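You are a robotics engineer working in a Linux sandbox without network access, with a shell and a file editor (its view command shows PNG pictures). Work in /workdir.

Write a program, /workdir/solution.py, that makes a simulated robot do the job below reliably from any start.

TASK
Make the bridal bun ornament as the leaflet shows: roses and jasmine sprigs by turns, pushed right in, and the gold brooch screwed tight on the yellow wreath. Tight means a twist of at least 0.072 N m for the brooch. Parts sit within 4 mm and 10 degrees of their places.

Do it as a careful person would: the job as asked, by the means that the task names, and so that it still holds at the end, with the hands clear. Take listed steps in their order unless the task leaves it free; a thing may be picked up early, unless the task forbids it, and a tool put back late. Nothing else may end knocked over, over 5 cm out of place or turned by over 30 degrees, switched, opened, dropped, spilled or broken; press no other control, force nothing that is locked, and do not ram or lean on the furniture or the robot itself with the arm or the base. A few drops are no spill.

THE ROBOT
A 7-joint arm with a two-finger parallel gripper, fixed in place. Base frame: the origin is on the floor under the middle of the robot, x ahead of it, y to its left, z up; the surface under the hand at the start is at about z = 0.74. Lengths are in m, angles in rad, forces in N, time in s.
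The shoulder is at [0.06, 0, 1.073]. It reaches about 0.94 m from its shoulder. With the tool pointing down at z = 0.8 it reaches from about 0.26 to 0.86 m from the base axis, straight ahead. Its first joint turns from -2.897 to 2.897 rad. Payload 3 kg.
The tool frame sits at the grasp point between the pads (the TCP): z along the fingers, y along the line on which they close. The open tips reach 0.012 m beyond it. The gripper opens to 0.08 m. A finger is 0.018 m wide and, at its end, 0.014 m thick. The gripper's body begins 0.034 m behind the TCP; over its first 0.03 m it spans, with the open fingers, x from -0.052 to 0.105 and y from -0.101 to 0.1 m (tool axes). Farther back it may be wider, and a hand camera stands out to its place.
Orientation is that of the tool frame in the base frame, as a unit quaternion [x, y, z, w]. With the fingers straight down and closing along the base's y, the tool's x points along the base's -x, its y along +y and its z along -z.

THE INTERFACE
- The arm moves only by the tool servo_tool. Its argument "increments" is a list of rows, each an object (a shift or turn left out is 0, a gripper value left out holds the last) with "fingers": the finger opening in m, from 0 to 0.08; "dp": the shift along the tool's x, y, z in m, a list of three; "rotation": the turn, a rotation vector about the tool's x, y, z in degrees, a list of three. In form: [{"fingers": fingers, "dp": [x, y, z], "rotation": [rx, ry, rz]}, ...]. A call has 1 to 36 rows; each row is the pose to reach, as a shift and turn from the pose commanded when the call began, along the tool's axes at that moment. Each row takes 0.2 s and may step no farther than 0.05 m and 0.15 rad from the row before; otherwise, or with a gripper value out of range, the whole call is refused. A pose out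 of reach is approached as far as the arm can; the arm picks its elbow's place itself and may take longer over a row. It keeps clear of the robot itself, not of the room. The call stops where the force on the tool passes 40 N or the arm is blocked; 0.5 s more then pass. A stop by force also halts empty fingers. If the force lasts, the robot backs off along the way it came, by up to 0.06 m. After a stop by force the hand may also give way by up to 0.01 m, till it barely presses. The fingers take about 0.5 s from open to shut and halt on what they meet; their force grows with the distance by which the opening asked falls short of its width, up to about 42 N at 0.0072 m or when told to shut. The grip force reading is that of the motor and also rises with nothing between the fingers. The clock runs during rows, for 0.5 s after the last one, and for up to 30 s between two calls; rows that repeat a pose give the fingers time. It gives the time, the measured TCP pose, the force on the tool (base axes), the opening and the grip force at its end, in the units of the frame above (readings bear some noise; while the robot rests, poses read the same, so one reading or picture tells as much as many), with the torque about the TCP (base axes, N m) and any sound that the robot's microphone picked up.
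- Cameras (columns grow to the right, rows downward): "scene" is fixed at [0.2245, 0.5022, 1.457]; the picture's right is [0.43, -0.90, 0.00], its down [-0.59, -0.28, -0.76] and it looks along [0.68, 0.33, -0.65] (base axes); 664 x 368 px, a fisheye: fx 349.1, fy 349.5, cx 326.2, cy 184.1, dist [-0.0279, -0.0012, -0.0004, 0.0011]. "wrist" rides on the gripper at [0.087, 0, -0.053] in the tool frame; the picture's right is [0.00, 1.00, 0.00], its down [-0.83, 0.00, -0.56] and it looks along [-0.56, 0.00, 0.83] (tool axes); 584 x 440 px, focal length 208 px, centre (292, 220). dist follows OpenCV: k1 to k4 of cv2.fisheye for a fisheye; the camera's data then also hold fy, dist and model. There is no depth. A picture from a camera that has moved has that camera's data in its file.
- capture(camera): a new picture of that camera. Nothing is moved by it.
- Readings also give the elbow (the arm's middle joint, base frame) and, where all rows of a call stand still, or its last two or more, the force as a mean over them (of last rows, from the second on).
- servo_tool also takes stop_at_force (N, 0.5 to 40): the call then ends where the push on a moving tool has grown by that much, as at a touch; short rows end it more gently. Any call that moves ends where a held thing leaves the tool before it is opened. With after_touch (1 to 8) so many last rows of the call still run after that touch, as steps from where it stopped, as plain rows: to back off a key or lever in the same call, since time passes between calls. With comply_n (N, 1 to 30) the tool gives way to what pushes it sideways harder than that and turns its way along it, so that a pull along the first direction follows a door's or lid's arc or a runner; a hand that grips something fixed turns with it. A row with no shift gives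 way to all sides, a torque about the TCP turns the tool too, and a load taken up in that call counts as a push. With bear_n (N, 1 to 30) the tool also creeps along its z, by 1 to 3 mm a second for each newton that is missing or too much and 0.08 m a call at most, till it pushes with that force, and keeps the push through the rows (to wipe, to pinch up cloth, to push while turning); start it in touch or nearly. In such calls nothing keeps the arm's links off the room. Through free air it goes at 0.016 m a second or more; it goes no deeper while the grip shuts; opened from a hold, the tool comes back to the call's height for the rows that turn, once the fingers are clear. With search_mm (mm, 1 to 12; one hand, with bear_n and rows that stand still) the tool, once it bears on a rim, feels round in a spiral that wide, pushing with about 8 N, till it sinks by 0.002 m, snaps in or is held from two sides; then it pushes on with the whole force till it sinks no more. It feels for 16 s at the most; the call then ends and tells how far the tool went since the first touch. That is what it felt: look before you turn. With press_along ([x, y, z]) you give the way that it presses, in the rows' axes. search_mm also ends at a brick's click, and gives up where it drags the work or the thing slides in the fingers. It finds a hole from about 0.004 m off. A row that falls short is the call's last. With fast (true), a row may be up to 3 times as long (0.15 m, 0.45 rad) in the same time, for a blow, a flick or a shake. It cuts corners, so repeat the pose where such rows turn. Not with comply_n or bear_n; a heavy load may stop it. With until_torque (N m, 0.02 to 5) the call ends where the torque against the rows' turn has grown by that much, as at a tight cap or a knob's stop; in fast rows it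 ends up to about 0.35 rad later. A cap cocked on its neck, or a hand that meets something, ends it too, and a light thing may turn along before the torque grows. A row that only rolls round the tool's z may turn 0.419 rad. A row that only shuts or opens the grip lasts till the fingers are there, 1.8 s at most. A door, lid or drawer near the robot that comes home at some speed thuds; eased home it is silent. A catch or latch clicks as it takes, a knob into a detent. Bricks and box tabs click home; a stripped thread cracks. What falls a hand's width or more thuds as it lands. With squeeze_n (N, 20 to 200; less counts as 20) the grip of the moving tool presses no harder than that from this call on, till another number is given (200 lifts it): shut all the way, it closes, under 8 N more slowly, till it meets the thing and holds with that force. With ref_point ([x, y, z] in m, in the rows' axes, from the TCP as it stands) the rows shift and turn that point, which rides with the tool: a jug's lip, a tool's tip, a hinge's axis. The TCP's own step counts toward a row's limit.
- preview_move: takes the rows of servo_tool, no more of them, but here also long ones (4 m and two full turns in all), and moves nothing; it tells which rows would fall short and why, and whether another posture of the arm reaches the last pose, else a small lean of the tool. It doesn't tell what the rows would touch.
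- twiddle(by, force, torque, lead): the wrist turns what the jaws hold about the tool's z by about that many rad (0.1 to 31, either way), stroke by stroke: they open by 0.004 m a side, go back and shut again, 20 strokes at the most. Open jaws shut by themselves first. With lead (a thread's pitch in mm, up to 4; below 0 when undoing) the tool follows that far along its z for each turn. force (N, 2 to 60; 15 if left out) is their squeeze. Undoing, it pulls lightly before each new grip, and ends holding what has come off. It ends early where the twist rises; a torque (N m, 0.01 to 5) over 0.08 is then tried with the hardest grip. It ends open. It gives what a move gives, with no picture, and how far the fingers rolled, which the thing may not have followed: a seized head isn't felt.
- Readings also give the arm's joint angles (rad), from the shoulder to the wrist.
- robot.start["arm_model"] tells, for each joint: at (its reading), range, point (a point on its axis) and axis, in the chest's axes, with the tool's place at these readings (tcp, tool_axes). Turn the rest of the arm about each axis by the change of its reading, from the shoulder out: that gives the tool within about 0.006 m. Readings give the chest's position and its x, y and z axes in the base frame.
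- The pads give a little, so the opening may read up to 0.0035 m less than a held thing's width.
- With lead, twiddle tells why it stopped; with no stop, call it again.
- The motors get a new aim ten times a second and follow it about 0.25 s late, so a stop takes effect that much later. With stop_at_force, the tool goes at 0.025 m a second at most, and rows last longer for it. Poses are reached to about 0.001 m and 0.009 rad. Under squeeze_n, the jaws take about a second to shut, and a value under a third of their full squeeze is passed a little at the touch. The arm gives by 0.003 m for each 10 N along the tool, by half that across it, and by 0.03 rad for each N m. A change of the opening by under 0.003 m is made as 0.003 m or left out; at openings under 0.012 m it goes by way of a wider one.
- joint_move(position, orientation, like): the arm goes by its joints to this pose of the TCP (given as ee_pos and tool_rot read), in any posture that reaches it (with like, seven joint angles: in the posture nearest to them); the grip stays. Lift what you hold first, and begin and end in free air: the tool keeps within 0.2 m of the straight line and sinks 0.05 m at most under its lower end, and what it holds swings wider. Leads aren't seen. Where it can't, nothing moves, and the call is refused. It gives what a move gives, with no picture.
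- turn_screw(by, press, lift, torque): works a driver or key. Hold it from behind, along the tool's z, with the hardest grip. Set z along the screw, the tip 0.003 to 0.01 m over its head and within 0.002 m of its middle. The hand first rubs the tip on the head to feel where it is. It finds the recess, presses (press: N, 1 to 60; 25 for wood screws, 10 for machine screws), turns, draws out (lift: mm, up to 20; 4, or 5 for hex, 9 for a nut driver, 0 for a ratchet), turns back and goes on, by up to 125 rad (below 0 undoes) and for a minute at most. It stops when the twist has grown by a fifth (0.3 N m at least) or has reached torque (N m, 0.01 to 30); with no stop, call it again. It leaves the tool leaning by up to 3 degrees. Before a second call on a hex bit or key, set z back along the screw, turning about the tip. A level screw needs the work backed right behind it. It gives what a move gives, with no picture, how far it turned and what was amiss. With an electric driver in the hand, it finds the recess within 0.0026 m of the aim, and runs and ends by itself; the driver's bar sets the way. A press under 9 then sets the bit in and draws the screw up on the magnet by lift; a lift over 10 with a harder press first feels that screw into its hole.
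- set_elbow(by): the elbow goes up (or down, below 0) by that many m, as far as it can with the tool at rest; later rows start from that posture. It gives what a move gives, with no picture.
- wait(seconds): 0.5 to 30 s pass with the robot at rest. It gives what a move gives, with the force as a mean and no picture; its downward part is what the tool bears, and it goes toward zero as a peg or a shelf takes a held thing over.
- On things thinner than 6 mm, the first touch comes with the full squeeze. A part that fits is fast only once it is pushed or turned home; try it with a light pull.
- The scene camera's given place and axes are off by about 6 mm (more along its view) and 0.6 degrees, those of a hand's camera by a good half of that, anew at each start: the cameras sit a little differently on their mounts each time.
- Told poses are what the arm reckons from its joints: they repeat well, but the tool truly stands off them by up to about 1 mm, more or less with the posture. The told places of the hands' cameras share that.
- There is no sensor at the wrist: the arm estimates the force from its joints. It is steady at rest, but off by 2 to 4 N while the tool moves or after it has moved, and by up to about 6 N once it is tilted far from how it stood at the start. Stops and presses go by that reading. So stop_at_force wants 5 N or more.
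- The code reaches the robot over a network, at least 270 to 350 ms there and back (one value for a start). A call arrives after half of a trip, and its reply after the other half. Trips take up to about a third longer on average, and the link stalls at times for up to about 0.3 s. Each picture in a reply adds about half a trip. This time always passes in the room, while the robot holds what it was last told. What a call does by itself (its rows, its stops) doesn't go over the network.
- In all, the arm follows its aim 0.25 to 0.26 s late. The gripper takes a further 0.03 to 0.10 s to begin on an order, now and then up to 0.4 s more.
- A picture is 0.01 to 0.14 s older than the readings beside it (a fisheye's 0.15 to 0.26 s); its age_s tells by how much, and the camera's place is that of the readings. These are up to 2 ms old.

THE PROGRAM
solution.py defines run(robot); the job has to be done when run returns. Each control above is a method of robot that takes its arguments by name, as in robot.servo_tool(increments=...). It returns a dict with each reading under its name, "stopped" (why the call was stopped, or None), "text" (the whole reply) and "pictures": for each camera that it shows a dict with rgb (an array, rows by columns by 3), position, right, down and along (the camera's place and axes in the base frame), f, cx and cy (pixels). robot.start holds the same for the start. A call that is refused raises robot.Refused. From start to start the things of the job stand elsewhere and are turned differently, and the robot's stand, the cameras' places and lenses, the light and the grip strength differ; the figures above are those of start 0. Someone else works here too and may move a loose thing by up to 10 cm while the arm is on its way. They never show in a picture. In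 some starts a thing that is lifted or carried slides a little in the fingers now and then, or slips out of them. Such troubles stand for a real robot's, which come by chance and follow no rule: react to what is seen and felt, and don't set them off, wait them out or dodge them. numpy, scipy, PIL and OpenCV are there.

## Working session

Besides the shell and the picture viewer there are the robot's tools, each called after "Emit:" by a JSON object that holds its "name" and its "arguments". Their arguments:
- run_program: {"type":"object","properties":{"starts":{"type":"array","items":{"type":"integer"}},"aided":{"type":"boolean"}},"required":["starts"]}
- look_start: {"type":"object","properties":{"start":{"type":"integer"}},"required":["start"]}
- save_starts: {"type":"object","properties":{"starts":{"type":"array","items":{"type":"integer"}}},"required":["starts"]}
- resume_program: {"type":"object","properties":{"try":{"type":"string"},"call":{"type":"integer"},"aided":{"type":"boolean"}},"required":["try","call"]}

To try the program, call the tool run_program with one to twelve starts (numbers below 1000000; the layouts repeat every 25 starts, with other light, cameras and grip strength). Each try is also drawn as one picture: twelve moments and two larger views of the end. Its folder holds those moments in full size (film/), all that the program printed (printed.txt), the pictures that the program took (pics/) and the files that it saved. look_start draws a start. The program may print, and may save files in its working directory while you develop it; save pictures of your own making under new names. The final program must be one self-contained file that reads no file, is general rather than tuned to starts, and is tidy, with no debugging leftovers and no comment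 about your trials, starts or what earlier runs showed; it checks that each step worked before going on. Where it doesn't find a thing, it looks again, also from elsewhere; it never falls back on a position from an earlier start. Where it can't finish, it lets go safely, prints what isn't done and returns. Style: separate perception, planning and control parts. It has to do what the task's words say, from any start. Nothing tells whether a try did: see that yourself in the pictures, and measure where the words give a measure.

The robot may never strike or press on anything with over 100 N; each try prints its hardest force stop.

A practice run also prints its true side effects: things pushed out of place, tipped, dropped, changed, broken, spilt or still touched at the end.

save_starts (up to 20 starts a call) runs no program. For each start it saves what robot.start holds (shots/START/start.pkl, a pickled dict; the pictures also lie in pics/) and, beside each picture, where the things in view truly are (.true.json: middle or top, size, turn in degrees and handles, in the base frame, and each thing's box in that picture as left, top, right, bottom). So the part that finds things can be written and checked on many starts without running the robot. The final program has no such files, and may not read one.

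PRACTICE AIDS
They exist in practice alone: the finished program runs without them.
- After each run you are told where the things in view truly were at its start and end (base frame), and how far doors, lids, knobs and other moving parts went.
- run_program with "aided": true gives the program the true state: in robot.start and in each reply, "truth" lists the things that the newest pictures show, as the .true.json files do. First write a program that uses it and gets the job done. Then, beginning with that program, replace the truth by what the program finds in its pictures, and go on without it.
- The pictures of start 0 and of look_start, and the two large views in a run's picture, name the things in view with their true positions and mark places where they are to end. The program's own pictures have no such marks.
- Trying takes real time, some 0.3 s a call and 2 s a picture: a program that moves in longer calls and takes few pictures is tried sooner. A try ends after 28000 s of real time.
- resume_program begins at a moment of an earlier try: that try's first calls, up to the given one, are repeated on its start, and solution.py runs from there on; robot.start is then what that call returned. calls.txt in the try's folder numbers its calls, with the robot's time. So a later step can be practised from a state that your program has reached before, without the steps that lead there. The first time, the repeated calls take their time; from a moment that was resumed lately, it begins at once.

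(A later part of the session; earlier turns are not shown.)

```bash
cd /workdir; cat > an.py <<'E'
import json,numpy as np,pickle,cv2
def truth(i):
    T={}
    for c in('scene','wrist'):
        for t in json.load(open(f'shots/{i}/pics/000_{c}.true.json'))['things']:
            T[(t['name'],tuple(t.get('centre',t.get('top',[0]))))]=t
    return list(T.values())
if __name__=='__main__':
  for i in list(range(27))+[50]:
    T=truth(i)
    w=[t for t in T if t['name']=='crown wreath'][0];br=[t for t in T if t['name']=='brooch'][0]
    d=np.array(br['centre'])-w['centre'];y=np.arctan2(d[1],d[0]);R=np.array([[np.cos(y),np.sin(y)],[-np.sin(y),np.cos(y)]])
    c=np.array(w['centre'])+d*276/545
    s=f"{i} {c[:2].round(3)} {np.degrees(y):.1f} L{np.linalg.norm(d):.3f}| "
    for t in T:
        p=R@(np.array(t['centre'][:2])-c[:2])
        if t['name'][:2] in('cr','br'): continue
        if 'leaf' in t['name']: print(t)
        s+=f"{t['name'][0]}({p[0]*1000:.0f},{p[1]*1000:.0f},{t['centre'][2]*1000-740:.0f},t{t['tilt']}"+(f",y{t['yaw']:.0f}" if t['name'][:2] not in('ro','ja') else '')+") "
    print(s)
  s=pickle.load(open('shots/7/start.pkl','rb'))
  cv2.imwrite('pics/leaf.png',cv2.resize(s['pictures']['scene']['rgb'][:190,250:610,::-1],None,fx=4,fy=4,interpolation=cv2.INTER_CUBIC))
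E
python3 an.py
```

```text
0 [0.372 0.544] -44.9 L0.545| r(5,-145,26,t180) j(134,-1,40,t0) r(-246,-79,25,t90) j(-196,142,9,t72) r(-321,-66,17,t59) j(-237,107,25,t90) r(282,-64,25,t90) j(111,-75,38,t180) r(-301,100,25,t90) j(228,-89,25,t90) b(-1,10,53,t0,y-45) b(-0,-0,19,t0,y-45) 
1 [0.408 0.509] -45.1 L0.545| r(382,67,13,t90) j(119,-24,25,t90) r(-207,92,38,t180) j(-36,181,26,t180) r(-40,-147,26,t180) j(-232,74,25,t90) r(138,-126,16,t54) j(79,-154,9,t72) r(37,-130,9,t71) j(213,-73,25,t90) 
2 [0.408 0.579] -45.0 L0.544| r(324,23,16,t54) j(199,-1,25,t90) r(20,-182,9,t72) j(-123,115,25,t90) r(-110,52,25,t90) j(-168,27,25,t90) r(180,-185,13,t90) j(117,-128,26,t180) r(-42,112,25,t90) j(223,-78,25,t90) 
3 [0.372 0.615] -45.0 L0.546| r(81,-149,13,t90) j(134,0,40,t0) r(-150,148,13,t90) j(-122,45,25,t90) r(-42,-102,25,t90) j(-194,97,25,t90) r(274,-83,25,t90) j(137,-111,17,t59) r(69,120,16,t54) j(219,-115,25,t90) 
4 [0.443 0.544] -44.9 L0.545| r(275,-84,25,t90) j(150,-38,25,t90) r(-17,-103,25,t90) j(-119,93,25,t90) r(-387,-20,24,t138) j(-224,112,17,t59) r(285,61,25,t90) j(197,-55,25,t90) r(122,-157,9,t72) j(163,-167,26,t180) b(-1,10,53,t0,y-45) b(-0,-0,19,t0,y-45) 
5 [0.372 0.544] -44.9 L0.545| r(-117,163,9,t72) j(202,4,25,t90) r(-396,-116,24,t138) j(-41,135,9,t71) r(-120,-195,24,t138) j(-258,169,9,t72) r(282,-95,25,t90) j(229,-149,26,t180) r(-266,-126,24,t138) j(219,-105,25,t90) 
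6 [0.443 0.544] -44.9 L0.545| r(307,72,25,t90) j(104,-20,25,t90) r(-51,-146,24,t138) j(-168,96,25,t90) r(-239,-73,25,t90) j(-217,40,25,t90) r(-148,-52,25,t90) j(149,-158,26,t180) r(14,-120,16,t54) j(253,-95,25,t90) b(-1,10,53,t0,y-45) b(-0,-0,19,t0,y-45) 
7 [0.408 0.509] -45.1 L0.545| r(-26,-139,22,t123) j(134,1,40,t0) r(15,-138,24,t138) j(-196,137,26,t180) r(146,-139,9,t71) j(-224,99,25,t90) r(403,9,26,t180) j(145,-93,25,t90) r(-392,-72,9,t72) j(191,-141,12,t86) 
8 [0.408 0.579] -45.0 L0.544| r(297,-95,25,t90) j(152,-40,25,t90) r(-64,160,13,t90) j(-164,168,9,t72) r(-166,-175,24,t138) j(-238,64,25,t90) r(-165,-17,25,t90) j(194,-137,24,t138) r(-113,21,25,t90) j(225,-100,21,t71) b(-1,10,53,t0,y-45) b(-1,-0,19,t0,y-45) 
9 [0.408 0.438] -45.1 L0.545| r(299,-93,25,t90) j(98,25,25,t90) r(-355,5,24,t138) j(-169,173,9,t72) r(-190,-146,26,t180) j(-201,40,40,t0) r(126,-67,40,t1) j(100,-144,9,t72) r(-154,106,25,t90) j(228,-68,25,t90) b(-1,10,53,t0,y-45) b(-1,-0,19,t0,y-45) 
10 [0.372 0.544] -44.9 L0.545| r(129,-106,25,t90) j(117,-29,25,t90) r(-133,-119,25,t90) j(-161,42,25,t90) r(50,-130,26,t180) j(-236,99,25,t90) r(-87,105,25,t90) j(186,-97,25,t90) r(-368,10,13,t90) j(231,-51,25,t90) 
{'name': 'bun ornament leaflet', 'centre': [0.533, 0.744, 0.873], 'size': [0.42, 0.193, 0.265], 'yaw': -45.0, 'tilt': 0, 'foot_top_z': [0.74, 1.005], 'box': [359, 127, 584, 420]}
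11 [0.372 0.544] -44.9 L0.545| r(260,45,25,t90) j(134,-1,40,t0) r(-215,-98,25,t90) j(-147,20,25,t90) r(-280,79,25,t90) j(-183,107,38,t180) r(-37,124,14,t91) j(134,-75,40,t0) r(-27,-146,9,t72) j(170,-113,17,t59) b(-1,10,53,t0,y-45) b(-0,-0,19,t0,y-45) b(-28,255,133,t0,y-45) 
12 [0.408 0.509] -45.1 L0.545| r(21,-151,9,t72) j(180,-99,25,t90) r(-318,49,17,t59) j(-111,51,25,t90) r(-174,37,25,t90) j(-249,84,38,t180) r(115,-101,36,t138) j(98,-174,26,t180) r(-181,-113,25,t90) j(209,27,25,t90) b(-1,10,53,t0,y-45) b(-1,-0,19,t0,y-45) 
13 [0.443 0.473] -44.9 L0.545| r(318,36,25,t90) j(183,-54,25,t90) r(-173,91,25,t90) j(-123,69,25,t90) r(78,111,17,t59) j(-228,93,25,t90) r(26,-95,25,t90) j(106,-145,26,t180) r(15,-167,9,t72) j(205,-170,9,t72) b(-1,10,53,t0,y-45) b(-1,0,19,t0,y-45) 
14 [0.337 0.579] -44.9 L0.545| r(93,-156,24,t138) j(109,-8,25,t90) r(90,-97,25,t90) j(-111,55,25,t90) r(-238,147,26,t180) j(-229,73,25,t90) r(-58,77,38,t180) j(206,-143,26,t180) r(-196,-75,25,t90) j(210,9,25,t90) b(-1,10,53,t0,y-45) b(-1,0,19,t0,y-45) 
15 [0.408 0.579] -45.0 L0.544| r(204,-140,26,t180) j(96,74,25,t90) r(-317,-68,25,t90) j(-158,114,25,t90) r(-8,-168,13,t90) j(-238,122,16,t53) r(83,-87,25,t90) j(134,-75,40,t0) r(6,-187,24,t138) j(207,-89,25,t90) b(-1,10,53,t0,y-45) 
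16 [0.443 0.473] -44.9 L0.545| r(191,105,25,t90) j(114,21,25,t90) r(16,135,9,t72) j(-137,112,17,t59) r(95,161,13,t90) j(-204,170,16,t99) r(-183,-95,25,t90) j(179,-112,17,t59) r(-220,-76,25,t90) j(227,-81,25,t90) 
17 [0.302 0.615] -45.1 L0.545| r(273,95,25,t90) j(116,-55,25,t90) r(-108,-79,38,t180) j(-136,75,40,t0) r(-211,-56,36,t138) j(-213,71,25,t90) r(246,-49,25,t90) j(99,-111,25,t90) r(-388,-86,26,t180) j(176,-75,25,t90) b(-1,10,53,t0,y-45) b(-1,-0,19,t0,y-45) 
18 [0.372 0.544] -44.9 L0.545| r(89,-138,26,t180) j(134,-1,40,t0) r(-284,95,25,t90) j(-65,110,17,t59) r(38,-107,25,t90) j(-132,97,25,t90) r(-9,-128,16,t54) j(100,-75,25,t90) r(-358,17,26,t180) j(241,-62,25,t90) b(-1,10,53,t0,y-45) b(-0,-0,19,t0,y-45) 
19 [0.337 0.579] -44.9 L0.545| r(183,109,25,t90) j(134,-1,40,t0) r(-203,-23,25,t90) j(-159,57,25,t90) r(-140,-183,13,t90) j(-211,82,25,t90) r(-118,-23,25,t90) j(78,-177,26,t180) r(-5,-123,24,t139) j(241,-171,9,t72) 
20 [0.443 0.544] -44.9 L0.545| r(221,169,13,t90) j(125,14,25,t90) r(-26,167,23,t132) j(-135,53,25,t90) r(111,55,25,t90) j(-235,98,25,t90) r(4,-99,25,t90) j(152,-141,26,t180) r(-186,-111,25,t90) j(202,-100,25,t90) b(-1,10,53,t0,y-45) b(-0,-0,19,t0,y-45) 
21 [0.408 0.509] -45.1 L0.545| r(292,66,25,t90) j(164,-30,25,t90) r(-57,-104,25,t90) j(-186,160,24,t138) r(-16,-146,24,t138) j(-218,156,12,t84) r(111,100,25,t90) j(107,-147,26,t180) r(-279,-135,24,t138) j(222,-9,25,t90) 
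22 [0.479 0.579] -45.0 L0.544| r(116,-81,25,t90) j(130,-11,40,t2) r(-160,73,25,t90) j(-102,66,25,t90) r(-109,-113,17,t59) j(-214,71,25,t90) r(303,57,25,t90) j(96,-151,26,t180) r(-226,-83,25,t90) j(199,-40,40,t0) 
23 [0.337 0.579] -44.9 L0.545| r(35,-85,25,t90) j(134,-1,40,t0) r(-78,-87,25,t90) j(-161,102,25,t90) r(-12,-106,25,t90) j(-213,70,25,t90) r(285,107,25,t90) j(163,-160,24,t138) r(-103,99,21,t72) j(205,-82,25,t90) b(-1,10,53,t0,y-45) 
24 [0.443 0.544] -44.9 L0.545| r(262,-100,25,t90) j(99,13,25,t90) r(-266,134,26,t180) j(-82,119,25,t90) r(181,-101,25,t90) j(-213,80,25,t90) r(5,-143,26,t180) j(216,-135,24,t139) r(-317,-44,17,t59) j(222,-15,25,t90) 
25 [0.372 0.544] -44.9 L0.545| r(5,-145,26,t180) j(134,-1,40,t0) r(-246,-79,25,t90) j(-196,142,9,t72) r(-321,-66,17,t59) j(-237,107,25,t90) r(282,-64,25,t90) j(111,-75,38,t180) r(-301,100,25,t90) j(228,-89,25,t90) b(-1,10,53,t0,y-45) b(-0,-0,19,t0,y-45) 
26 [0.408 0.509] -45.1 L0.545| r(382,67,13,t90) j(119,-24,25,t90) r(-207,92,38,t180) j(-36,181,26,t180) r(-40,-147,26,t180) j(-232,74,25,t90) r(138,-126,16,t54) j(79,-154,9,t72) r(37,-130,9,t71) j(213,-73,25,t90) b(-1,10,53,t0,y-45) b(-1,-0,19,t0,y-45) 
50 [0.372 0.544] -44.9 L0.545| r(5,-145,26,t180) j(134,-1,40,t0) r(-246,-79,25,t90) j(-196,142,9,t72) r(-321,-66,17,t59) j(-237,107,25,t90) r(282,-64,25,t90) j(111,-75,38,t180) r(-301,100,25,t90) j(228,-89,25,t90) b(-1,10,53,t0,y-45) 
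```

View /workdir/pics/leaf.png

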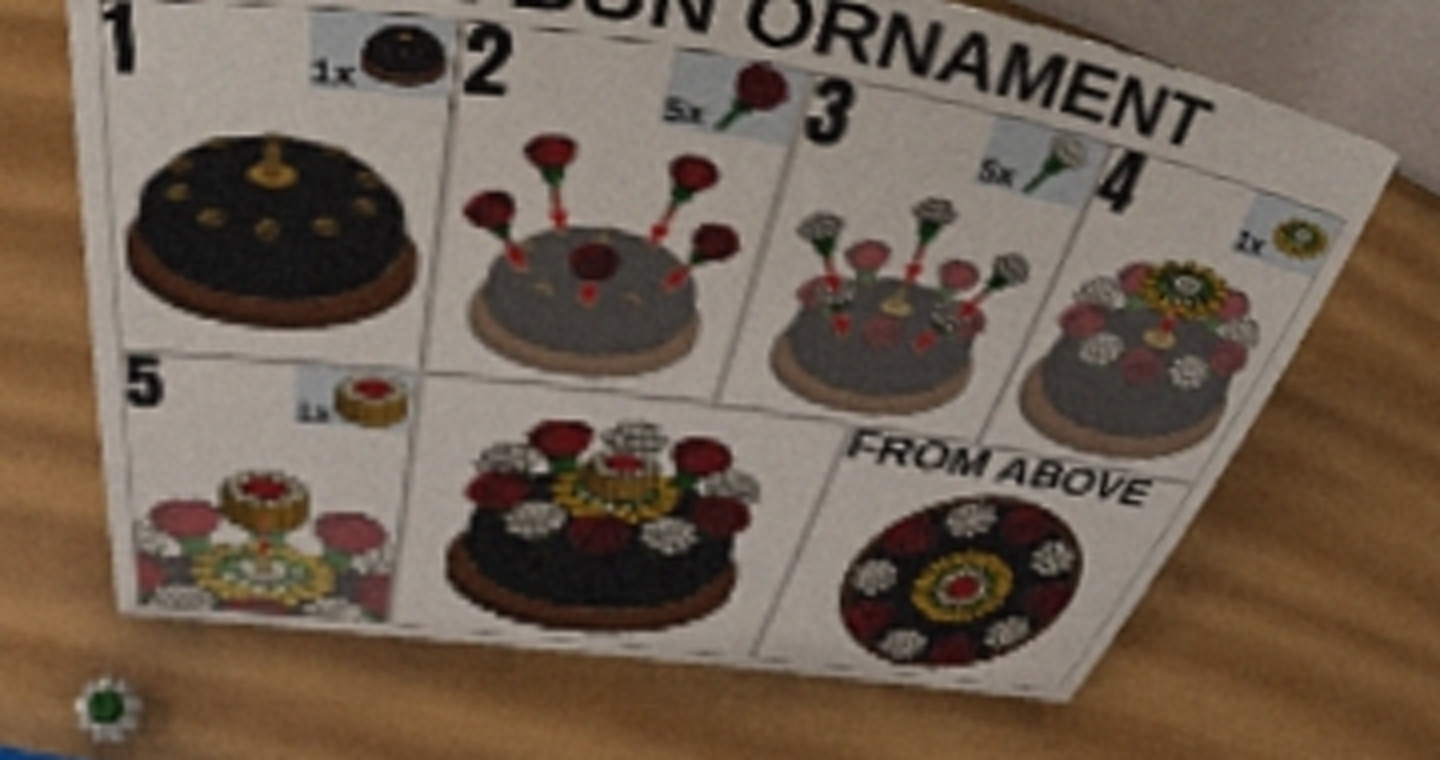

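```bash
mkdir -p /workdir/dev; cd /workdir; cat > dev/base.py <<'E'
import numpy as np, pickle, time
from scipy.spatial.transform import Rotation as Rot
def unit(v):
    v=np.asarray(v,float); return v/np.linalg.norm(v)
CAMP=np.array([0.087,0,-0.053]); CAMA=unit([-0.56,0,0.83])
class A:
    def __init__(s,robot):
        s.r=robot; s.last=robot.start
        s.p=np.array(s.last['ee_pos']); s.R=Rot.from_quat(s.last['tool_rot']).as_matrix(); s.log=[]
    def sync(s):
        s.p=np.array(s.last['ee_pos']); s.R=Rot.from_quat(s.last['tool_rot']).as_matrix()
    def move(s,p,R=None,fingers=None,step=0.04,rstep=0.13,hold=0,**kw):
        R=s.R if R is None else R
        p=np.array(p,float)
        while True:
            dp=s.R.T@(p-s.p); rv=Rot.from_matrix(s.R.T@R).as_rotvec()
            n=max(1,int(np.ceil(max(np.linalg.norm(dp)/step,np.linalg.norm(rv)/rstep))))
            m=min(n,36-hold)
            rows=[{'dp':(dp*k/n).tolist(),'rotation':np.degrees(rv*k/n).tolist()} for k in list(range(1,m+1))+[m]*hold]
            if fingers is not None:
                for r in rows: r['fingers']=fingers
            s.last=s.r.servo_tool(increments=rows,**kw)
            s.p=s.p+s.R@dp*m/n; s.R=s.R@Rot.from_rotvec(rv*m/n).as_matrix()
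            e=np.array(s.last['ee_pos'])-s.p
            if s.last['stopped'] or np.linalg.norm(e)>0.004:
                print('STOP',s.last['stopped'],e, s.last['text']); s.sync(); return s.last
            if m==n: return s.last
    def shot(s,tag,cam='wrist'):
        o=s.r.capture(camera=cam); s.log.append((tag,o)); return o
    def save(s):
        pickle.dump(s.log,open('log.pkl','wb'))
def tool(az,tilt):
    # camera looks toward azimuth az; tilt>0: fingers point toward az
    return Rot.from_euler('z',az,degrees=True).as_matrix()@Rot.from_euler('y',-tilt,degrees=True).as_matrix()@np.diag([-1,1,-1.])
def view(target,az,tilt,d,up=0):
    R=tool(az,tilt)
    a=Rot.from_euler('y',up,degrees=True).apply(CAMA)
    return np.array(target)-R@(CAMP+a*d),R
E
cat dev/base.py - > solution.py <<'E'
def run(robot):
    a=A(robot)
    t=time.time()
    bun=np.array([0.379,0.552,0.80])
    o=a.move(*view(bun,45,-25,0.3,10)); print(o['text'],o.keys(),list(o['pictures']),time.time()-t)
    o=a.shot('over'); print(o['text'],time.time()-t)
    for az,tilt,d,up in [(45,-20,0.15,14),(0,-10,0.16,14),(45,0,0.16,14),(90,-10,0.16,14),(135,-10,0.16,14),(45,25,0.2,12),(45,50,0.23,12)]:
        a.move(*view(bun,az,tilt,d,up)); a.shot('bun')
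    a.move(*view([0.52,0.70,0.88],45,15,0.26,20)); a.shot('leaf')
    for nm,c in [('brooch',[0.563,0.354,0.771]),('rose',[0.527,0.3,0.765]),('jas',[0.471,0.32,0.765]),('jasup',[0.467,0.449,0.79]),('roseinv',[0.274,0.438,0.766]),('wreath',[0.177,0.739,0.768])]:
        a.move(a.p+[0,0,0.95-a.p[2]])
        p,R=view(c,45,-20,0.13,14)
        a.move([p[0],p[1],0.95],R)
        a.move(p,R); a.shot(nm)
        a.move(*view(c,45,20,0.16,20)); a.shot(nm)
    a.move(a.p+[0,0,0.95-a.p[2]])
    print(time.time()-t)
    a.save()
E
```

```text
(no output)
```

Emit:
{"name": "run_program", "arguments": {"starts": [0], "aided": true}}

```text
start 0: the program ran to its end; ended at 80 s after 55 calls; force stops 0; side effects: none; picture: runs/004_start0/film.png
truly, at the start (base frame, m): rose pin middle [0.274, 0.438, 0.766], turned -33.0 degrees; jasmine sprig middle [0.467, 0.449, 0.78], turned -5.0 degrees; rose pin middle [0.142, 0.662, 0.765], turned -47.0 degrees; jasmine sprig middle [0.334, 0.783, 0.749], turned 102.0 degrees; rose pin middle [0.098, 0.724, 0.757], turned -12.0 degrees; jasmine sprig middle [0.28, 0.787, 0.765], turned -144.0 degrees; rose pin middle [0.527, 0.3, 0.765], turned -171.0 degrees; jasmine sprig middle [0.398, 0.413, 0.778], turned -86.0 degrees; rose pin middle [0.23, 0.828, 0.765], turned 6.0 degrees; jasmine sprig middle [0.471, 0.32, 0.765], turned -56.0 degrees; crown wreath middle [0.177, 0.739, 0.768], turned -45.0 degrees; brooch middle [0.563, 0.354, 0.771], turned 135.0 degrees; bun pad middle [0.379, 0.552, 0.793], turned -45.0 degrees; bun board middle [0.372, 0.544, 0.759], turned -45.0 degrees
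truly, at the end (base frame, m): rose pin middle [0.34, 0.35, 0.753], turned 37.0 degrees; jasmine sprig middle [0.467, 0.449, 0.78], turned -5.0 degrees; rose pin middle [0.142, 0.662, 0.765], turned -47.0 degrees; jasmine sprig middle [0.334, 0.783, 0.749], turned 102.0 degrees; rose pin middle [0.098, 0.724, 0.757], turned -12.0 degrees; jasmine sprig middle [0.28, 0.787, 0.765], turned -144.0 degrees; rose pin middle [0.527, 0.3, 0.765], turned -171.0 degrees; jasmine sprig middle [0.398, 0.413, 0.778], turned -86.0 degrees; rose pin middle [0.23, 0.828, 0.765], turned 6.0 degrees; jasmine sprig middle [0.471, 0.32, 0.765], turned -56.0 degrees; crown wreath middle [0.177, 0.739, 0.768], turned -45.0 degrees; brooch middle [0.563, 0.354, 0.771], turned 135.0 degrees; bun pad middle [0.379, 0.552, 0.793], turned -45.0 degrees; bun board middle [0.372, 0.544, 0.759], turned -45.0 degrees; silk kerchief middle [0.179, 1.041, 0.765], its own corners [[0.116, 0.951, 0.804], [0.049, 1.047, 0.74], [0.305, 1.113, 0.741], [0.303, 0.989, 0.776]], 27% lying open; bun ornament leaflet middle [0.559, 0.745, 0.873], turned -44.0 degrees
clock: 3.2
ee_pos: [0.4215, 0.594, 1.0146]
tool_rot: [-0.373, 0.902, -0.082, -0.199]
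force: [0.5, 1.2, -0.2]
wrist_torque: [0.15, 0.12, 0.0]
grip_width: 0.08
grip_force: 0.1
joint angles: [0.934, 1.107, 0.223, 0.435, -0.086, 2.03, 0.272]
elbow: [0.2349, 0.2671, 1.143]
joints allow a turn about the tool's z of: [0.0, 0.0]
chest position: [-0.0001, 0.0002, 1.0731]
chest axes: [[1.0, 0.0001, 0.0], [-0.0001, 1.0, 0.0], [0.0, 0.0, 1.0]] dict_keys(['stopped', 'text', 'clock', 'ee_pos', 'tool_rot', 'force', 'wrist_torque', 'grip_width', 'grip_force', 'joint angles', 'elbow', "joints allow a turn about the tool's z of", 'chest position', 'chest axes', 'truth', 'pictures']) [] 1.7966382503509521
taken 2.4539482593536377
STOP None [ 0.00692151 -0.04927849  0.0004    ] clock: 74.4
ee_pos: [0.2289, 0.7347, 0.9504]
tool_rot: [-0.38, 0.917, -0.047, -0.116]
force: [0.4, 1.2, -0.1]
wrist_torque: [-0.23, 0.01, -0.02]
grip_width: 0.08
grip_force: 0.1
joint angles: [1.14, 1.286, 0.799, 0.393, -0.609, 1.777, 0.648]
elbow: [0.1399, 0.315, 1.107]
out of reach, approached as far as the arm can: row 8 (row 8: the arm is stretched; short by 0.011 m and 0.017 rad)
joints allow a turn about the tool's z of: [1.396, -4.363]
chest position: [-0.0001, 0.0002, 1.0731]
chest axes: [[1.0, 0.0, 0.0], [0.0, 1.0, 0.0], [0.0, 0.0, 1.0]]
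STOP None [ 0.00542151 -0.04887849  0.12805946] clock: 75.7
ee_pos: [0.2274, 0.7351, 0.9465]
tool_rot: [-0.38, 0.916, -0.048, -0.117]
force: [1.0, 0.4, -0.1]
wrist_torque: [0.09, 0.07, 0.0]
grip_width: 0.08
grip_force: 0.0
joint angles: [1.141, 1.292, 0.799, 0.391, -0.609, 1.773, 0.648]
elbow: [0.139, 0.315, 1.105]
out of reach, approached as far as the arm can: row 1 (row 1: the arm is stretched; short by 0.031 m and 0.017 rad)
joints allow a turn about the tool's z of: [1.396, -4.363]
chest position: [-0.0001, 0.0002, 1.0731]
chest axes: [[1.0, 0.0, 0.0], [0.0, 1.0, 0.0], [0.0, 0.0, 1.0]]
58.45162224769592
```

```bash
cd /workdir; ls runs/004_start0 runs/004_start0/film; head -20 runs/004_start0/calls.txt; cat > dev/mont.py <<'E'
import cv2,numpy as np
def mont(ims,cols,fn):
    h=max(i.shape[0] for i in ims);w=max(i.shape[1] for i in ims)
    rows=(len(ims)+cols-1)//cols
    M=np.zeros((rows*h,cols*w,3),np.uint8)
    for k,i in enumerate(ims):
        M[k//cols*h:k//cols*h+i.shape[0],k%cols*w:k%cols*w+i.shape[1]]=i
    cv2.imwrite('/workdir/pics/'+fn,M[...,::-1])
def up(i,s): return cv2.resize(i,None,fx=s,fy=s,interpolation=cv2.INTER_CUBIC)
E
python3 - <<'E'
import pickle,sys
sys.path.insert(0,'dev')
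from mont import *
L=pickle.load(open('runs/004_start0/log.pkl','rb'))
mont([o['pictures']['wrist']['rgb'] for t,o in L[:9]],3,'m1.png')
mont([up(o['pictures']['wrist']['rgb'][90:230,202:382],2.5) for t,o in L[9:]],4,'m2.png')
print(L[1][1].keys())
for t in L[1][1]['truth']: print(t)
E
```

```text
runs/004_start0:
calls.txt
film
film.png
log.pkl
pics
printed.txt
solution.py

runs/004_start0/film:
00_0s.png
01_6s.png
02_16s.png
03_25s.png
04_30s.png
05_37s.png
06_49s.png
07_55s.png
08_61s.png
09_66s.png
10_80s.png
11_80s.png
1 3.2 s servo_tool
2 3.6 s capture
3 5.5 s servo_tool
4 5.8 s capture
5 8.2 s servo_tool
6 8.6 s capture
7 11.0 s servo_tool
8 11.3 s capture
9 13.7 s servo_tool
10 14.1 s capture
11 16.5 s servo_tool
12 16.8 s capture
13 20.4 s servo_tool
14 20.8 s capture
15 24.8 s servo_tool
16 25.1 s capture
17 28.0 s servo_tool
18 28.4 s capture
19 30.2 s servo_tool
20 32.6 s servo_tool
dict_keys(['stopped', 'text', 'taken', 'truth', 'pictures'])
{'name': 'rose pin', 'centre': [0.274, 0.438, 0.766], 'size': [0.027, 0.027, 0.052], 'yaw': -33.0, 'tilt': 180, 'foot_top_z': [0.74, 0.792]}
{'name': 'jasmine sprig', 'centre': [0.467, 0.449, 0.78], 'size': [0.027, 0.027, 0.052], 'yaw': -5.0, 'tilt': 0, 'foot_top_z': [0.754, 0.805]}
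{'name': 'rose pin', 'centre': [0.142, 0.662, 0.765], 'size': [0.027, 0.027, 0.052], 'yaw': -47.0, 'tilt': 90, 'foot_top_z': [0.746, 0.784]}
{'name': 'jasmine sprig', 'centre': [0.334, 0.783, 0.749], 'size': [0.027, 0.027, 0.052], 'yaw': 102.0, 'tilt': 72, 'foot_top_z': [0.725, 0.772]}
{'name': 'rose pin', 'centre': [0.098, 0.724, 0.757], 'size': [0.027, 0.027, 0.052], 'yaw': -12.0, 'tilt': 59, 'foot_top_z': [0.73, 0.785]}
{'name': 'jasmine sprig', 'centre': [0.28, 0.787, 0.765], 'size': [0.027, 0.027, 0.052], 'yaw': -144.0, 'tilt': 90, 'foot_top_z': [0.749, 0.781]}
{'name': 'rose pin', 'centre': [0.527, 0.3, 0.765], 'size': [0.027, 0.027, 0.052], 'yaw': -171.0, 'tilt': 90, 'foot_top_z': [0.749, 0.781]}
{'name': 'jasmine sprig', 'centre': [0.398, 0.413, 0.778], 'size': [0.027, 0.027, 0.052], 'yaw': -86.0, 'tilt': 180, 'foot_top_z': [0.752, 0.804]}
{'name': 'rose pin', 'centre': [0.23, 0.828, 0.765], 'size': [0.027, 0.027, 0.052], 'yaw': 6.0, 'tilt': 90, 'foot_top_z': [0.749, 0.781]}
{'name': 'jasmine sprig', 'centre': [0.471, 0.32, 0.765], 'size': [0.027, 0.027, 0.052], 'yaw': -56.0, 'tilt': 90, 'foot_top_z': [0.749, 0.781]}
{'name': 'crown wreath', 'centre': [0.177, 0.739, 0.768], 'size': [0.057, 0.057, 0.012], 'yaw': -45.0, 'tilt': 0, 'foot_top_z': [0.762, 0.773]}
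{'name': 'brooch', 'centre': [0.563, 0.354, 0.771], 'size': [0.032, 0.032, 0.019], 'yaw': 135.0, 'tilt': 0, 'foot_top_z': [0.762, 0.781]}
{'name': 'bun pad', 'centre': [0.379, 0.552, 0.793], 'size': [0.136, 0.136, 0.082], 'yaw': -45.0, 'tilt': 0, 'foot_top_z': [0.752, 0.834]}
{'name': 'bun board', 'centre': [0.372, 0.544, 0.759], 'size': [0.64, 0.23, 0.038], 'yaw': -45.0, 'tilt': 0, 'foot_top_z': [0.74, 0.778]}
{'name': 'bun ornament leaflet', 'centre': [0.559, 0.745, 0.873], 'size': [0.42, 0.193, 0.265], 'yaw': -44.0, 'tilt': 0, 'foot_top_z': [0.74, 1.005]}
```

View /workdir/pics/m1.png

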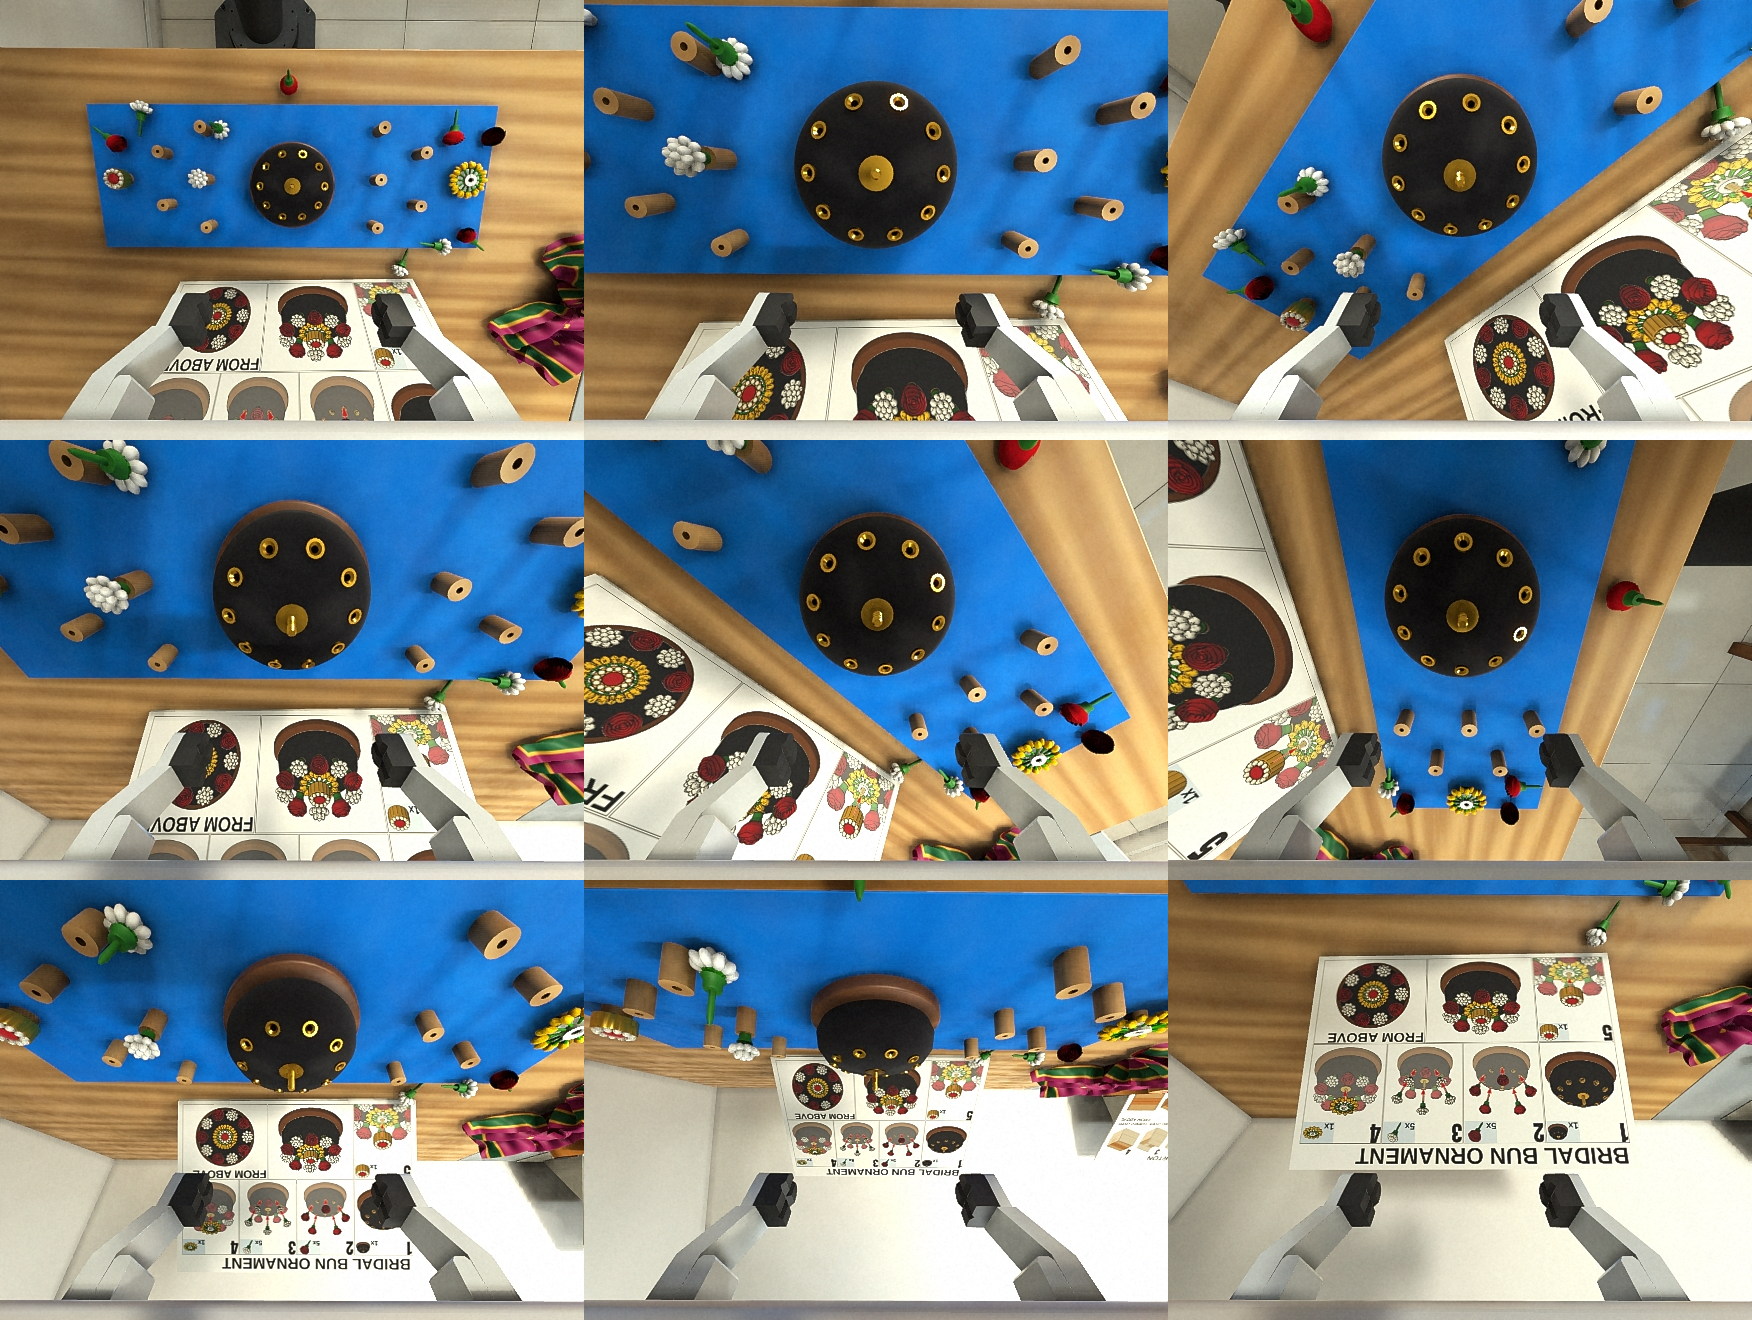

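View /workdir/pics/m2.png

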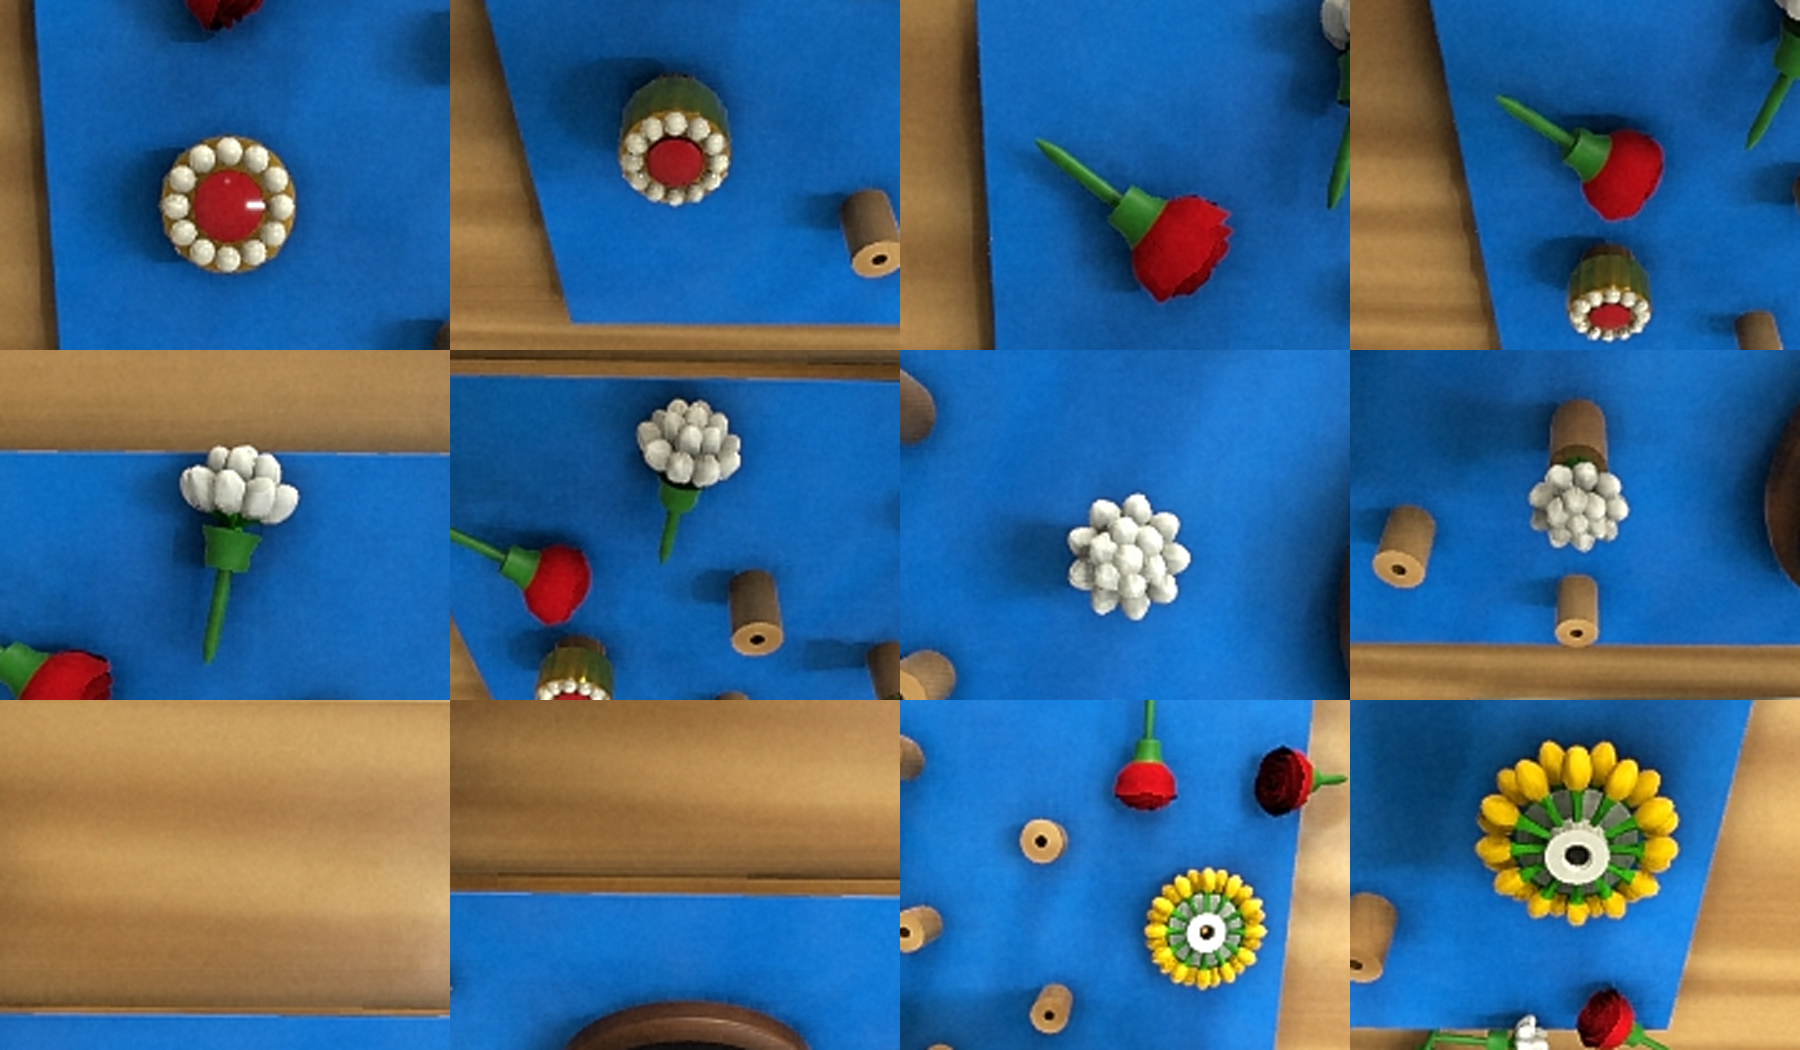

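View /workdir/runs/004_start0/film.png

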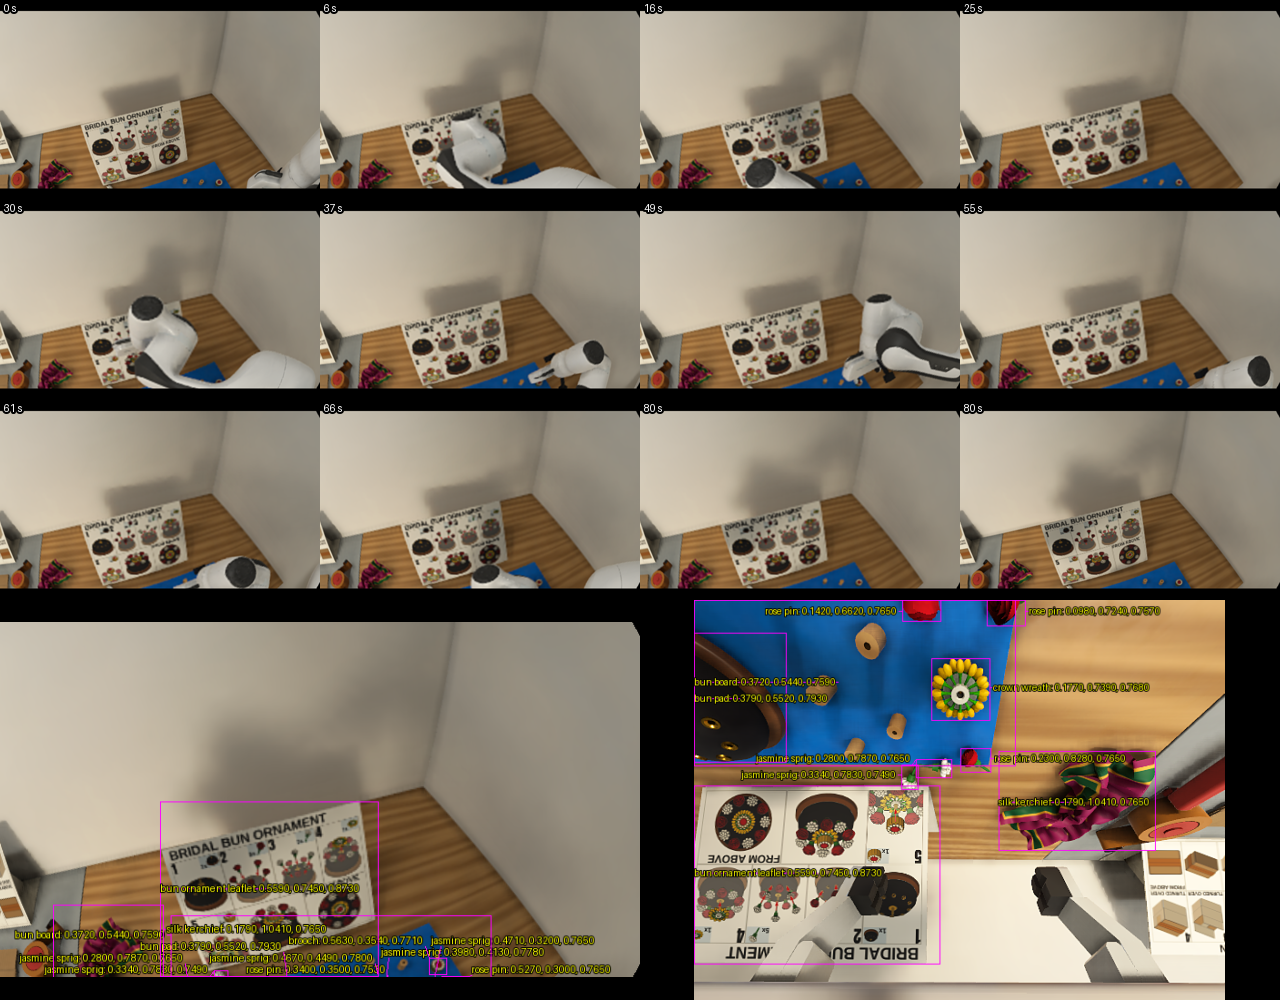

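```bash
cd /workdir; python3 - <<'E'
import pickle,sys
L=pickle.load(open('runs/004_start0/log.pkl','rb'))
for t,o in L: print(t,o['truth'][0]['centre'],o['truth'][0]['tilt'],o['pictures']['wrist']['position'],o['pictures']['wrist']['age_s'])
for i in range(25):
    s=pickle.load(open(f'shots/{i}/start.pkl','rb'))
    c=s['pictures']['scene'];print(i,c['position'],c['along'],s['ee_pos'])
E
cat dev/base.py - > solution.py <<'E'
def run(robot):
    a=A(robot)
    c=robot.start['pictures']['scene']
    P=c['position']+0.30*unit(c['along']+0.2*c['down'])
    print(P)
    a.move([0.4,0.3,1.15],tool(0,0))
    # side view: tool y along the view ray
    ray=unit(P-c['position'])
    z=unit(np.cross(ray,[0,0,1])); 
    if z[1]<0: z=-z
    for roll in (0,45,90,135,180,-45,-90):
        y=Rot.from_rotvec(z*np.radians(roll)).apply(ray)
        R=np.column_stack([np.cross(y,z),y,z])
        try:
            a.last=robot.joint_move(position=(P+0.05*z).tolist(),orientation=Rot.from_matrix(R).as_quat().tolist()); a.sync()
            print(a.last['text'])
            o=a.shot('hand','scene'); o['pose']=(a.p,a.R)
        except robot.Refused as e: print('ref',e)
    a.save()
E
```

```text
over [0.274, 0.438, 0.766] 180 [0.382  0.5559 1.1014] 0.017
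bun [0.274, 0.438, 0.766] 180 [0.3789 0.5538 0.9524] 0.018
bun [0.274, 0.438, 0.766] 180 [0.3525 0.5527 0.9601] 0.021
bun [0.274, 0.438, 0.766] 180 [0.3394 0.5146 0.9525] 0.024
bun [0.274, 0.438, 0.766] 180 [0.3775 0.5258 0.9597] 0.027
bun [0.274, 0.438, 0.766] 180 [0.3971 0.5327 0.9594] 0.04
bun [0.274, 0.438, 0.766] 180 [0.2737 0.4498 0.9388] 0.018
bun [0.274, 0.438, 0.766] 180 [0.2226 0.3977 0.8735] 0.019
leaf [0.274, 0.438, 0.766] 180 [0.4298 0.6124 1.1099] 0.022
brooch [0.274, 0.438, 0.766] 180 [0.5637 0.356  0.9031] 0.02
brooch [0.274, 0.438, 0.766] 180 [0.499  0.2915 0.9056] 0.044
rose [0.274, 0.438, 0.766] 180 [0.528  0.3023 0.897 ] 0.02
rose [0.274, 0.438, 0.766] 180 [0.463  0.2376 0.9   ] 0.033
jas [0.274, 0.438, 0.766] 180 [0.4709 0.3221 0.8969] 0.023
jas [0.274, 0.438, 0.766] 180 [0.4076 0.2577 0.9004] 0.036
jasup [0.274, 0.438, 0.766] 180 [0.4677 0.4511 0.9216] 0.029
jasup [0.274, 0.438, 0.766] 180 [0.4028 0.3869 0.9254] 0.042
roseinv [0.339, 0.351, 0.756] 98 [0.274  0.4396 0.8976] 0.022
roseinv [0.34, 0.35, 0.753] 90 [0.2105 0.3757 0.9016] 0.045
wreath [0.34, 0.35, 0.753] 90 [0.1775 0.6867 1.0213] 0.049
wreath [0.34, 0.35, 0.753] 90 [0.1131 0.6767 0.9029] 0.049
0 [0.2245 0.5022 1.457 ] [ 0.6839  0.3301 -0.6506] [0.4209, 0.2405, 1.0456]
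1 [0.3974 0.6473 1.4812] [-0.4469 -0.456  -0.7697] [0.5409, 0.0386, 1.0807]
2 [0.2198 0.647  1.3206] [-0.0348 -0.5039 -0.8631] [0.0731, 0.3801, 1.0193]
3 [0.4019 0.6501 1.4559] [ 0.3247  0.0221 -0.9456] [0.4331, 0.2546, 1.0745]
4 [0.0533 0.6527 1.2973] [ 0.5624  0.4497 -0.694 ] [0.264, 0.4255, 1.0803]
5 [0.3971 0.6469 1.4816] [-0.496  -0.5208 -0.6948] [0.3771, 0.0868, 1.0742]
6 [0.0557 0.6512 1.3005] [ 0.9643  0.2055 -0.167 ] [0.3486, 0.4308, 1.0297]
7 [0.4003 0.6504 1.3199] [ 0.0542  0.0769 -0.9956] [0.0665, 0.513, 1.0817]
8 [0.2247 0.6482 1.2984] [ 0.8029 -0.3059 -0.5116] [0.2383, 0.4859, 1.0827]
9 [0.0544 0.6504 1.3218] [ 0.7398  0.0622 -0.6699] [0.097, 0.3946, 1.0632]
10 [0.2197 0.5009 1.4556] [-0.055   0.1467 -0.9877] [0.4363, 0.1657, 1.0123]
11 [0.2235 0.6491 1.2968] [ 0.5857 -0.1591 -0.7947] [0.366, 0.3778, 1.0198]
12 [0.2228 0.6498 1.4806] [ 0.4782 -0.0189 -0.8781] [0.2237, 0.4576, 1.0852]
13 [0.0538 0.6511 1.297 ] [ 0.638   0.1849 -0.7475] [0.4342, 0.123, 1.0285]
14 [0.2226 0.504  1.3223] [ 0.43    0.6915 -0.5804] [0.3905, 0.401, 1.0347]
15 [0.2223 0.6493 1.4561] [ 0.3985 -0.1241 -0.9087] [0.2002, 0.3932, 1.1141]
16 [0.4012 0.6497 1.4557] [ 0.2034 -0.0481 -0.9779] [0.0815, 0.4849, 1.0951]
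17 [0.4001 0.65   1.4556] [ 0.008  -0.0067 -0.9999] [0.0871, 0.4834, 1.0536]
18 [0.2228 0.5017 1.3208] [ 0.4825  0.298  -0.8237] [0.1002, 0.5463, 1.0637]
19 [0.3973 0.6489 1.4564] [-0.4655 -0.1929 -0.8638] [0.071, 0.3979, 1.1101]
20 [0.4014 0.6515 1.456 ] [ 0.2478  0.2465 -0.9369] [0.2553, 0.4006, 1.0475]
21 [0.0523 0.6519 1.4563] [ 0.4039  0.3203 -0.8569] [0.0403, 0.5209, 1.0978]
22 [ 0.0541 -0.4982  1.4576] [ 0.7081  0.2969 -0.6406] [0.2156, 0.4231, 1.1143]
23 [0.2226 0.6519 1.4565] [ 0.4474  0.3262 -0.8327] [0.1812, 0.3526, 1.1136]
24 [0.2229 0.6505 1.4563] [ 0.4886  0.094  -0.8674] [0.3696, 0.0717, 1.1089]
```

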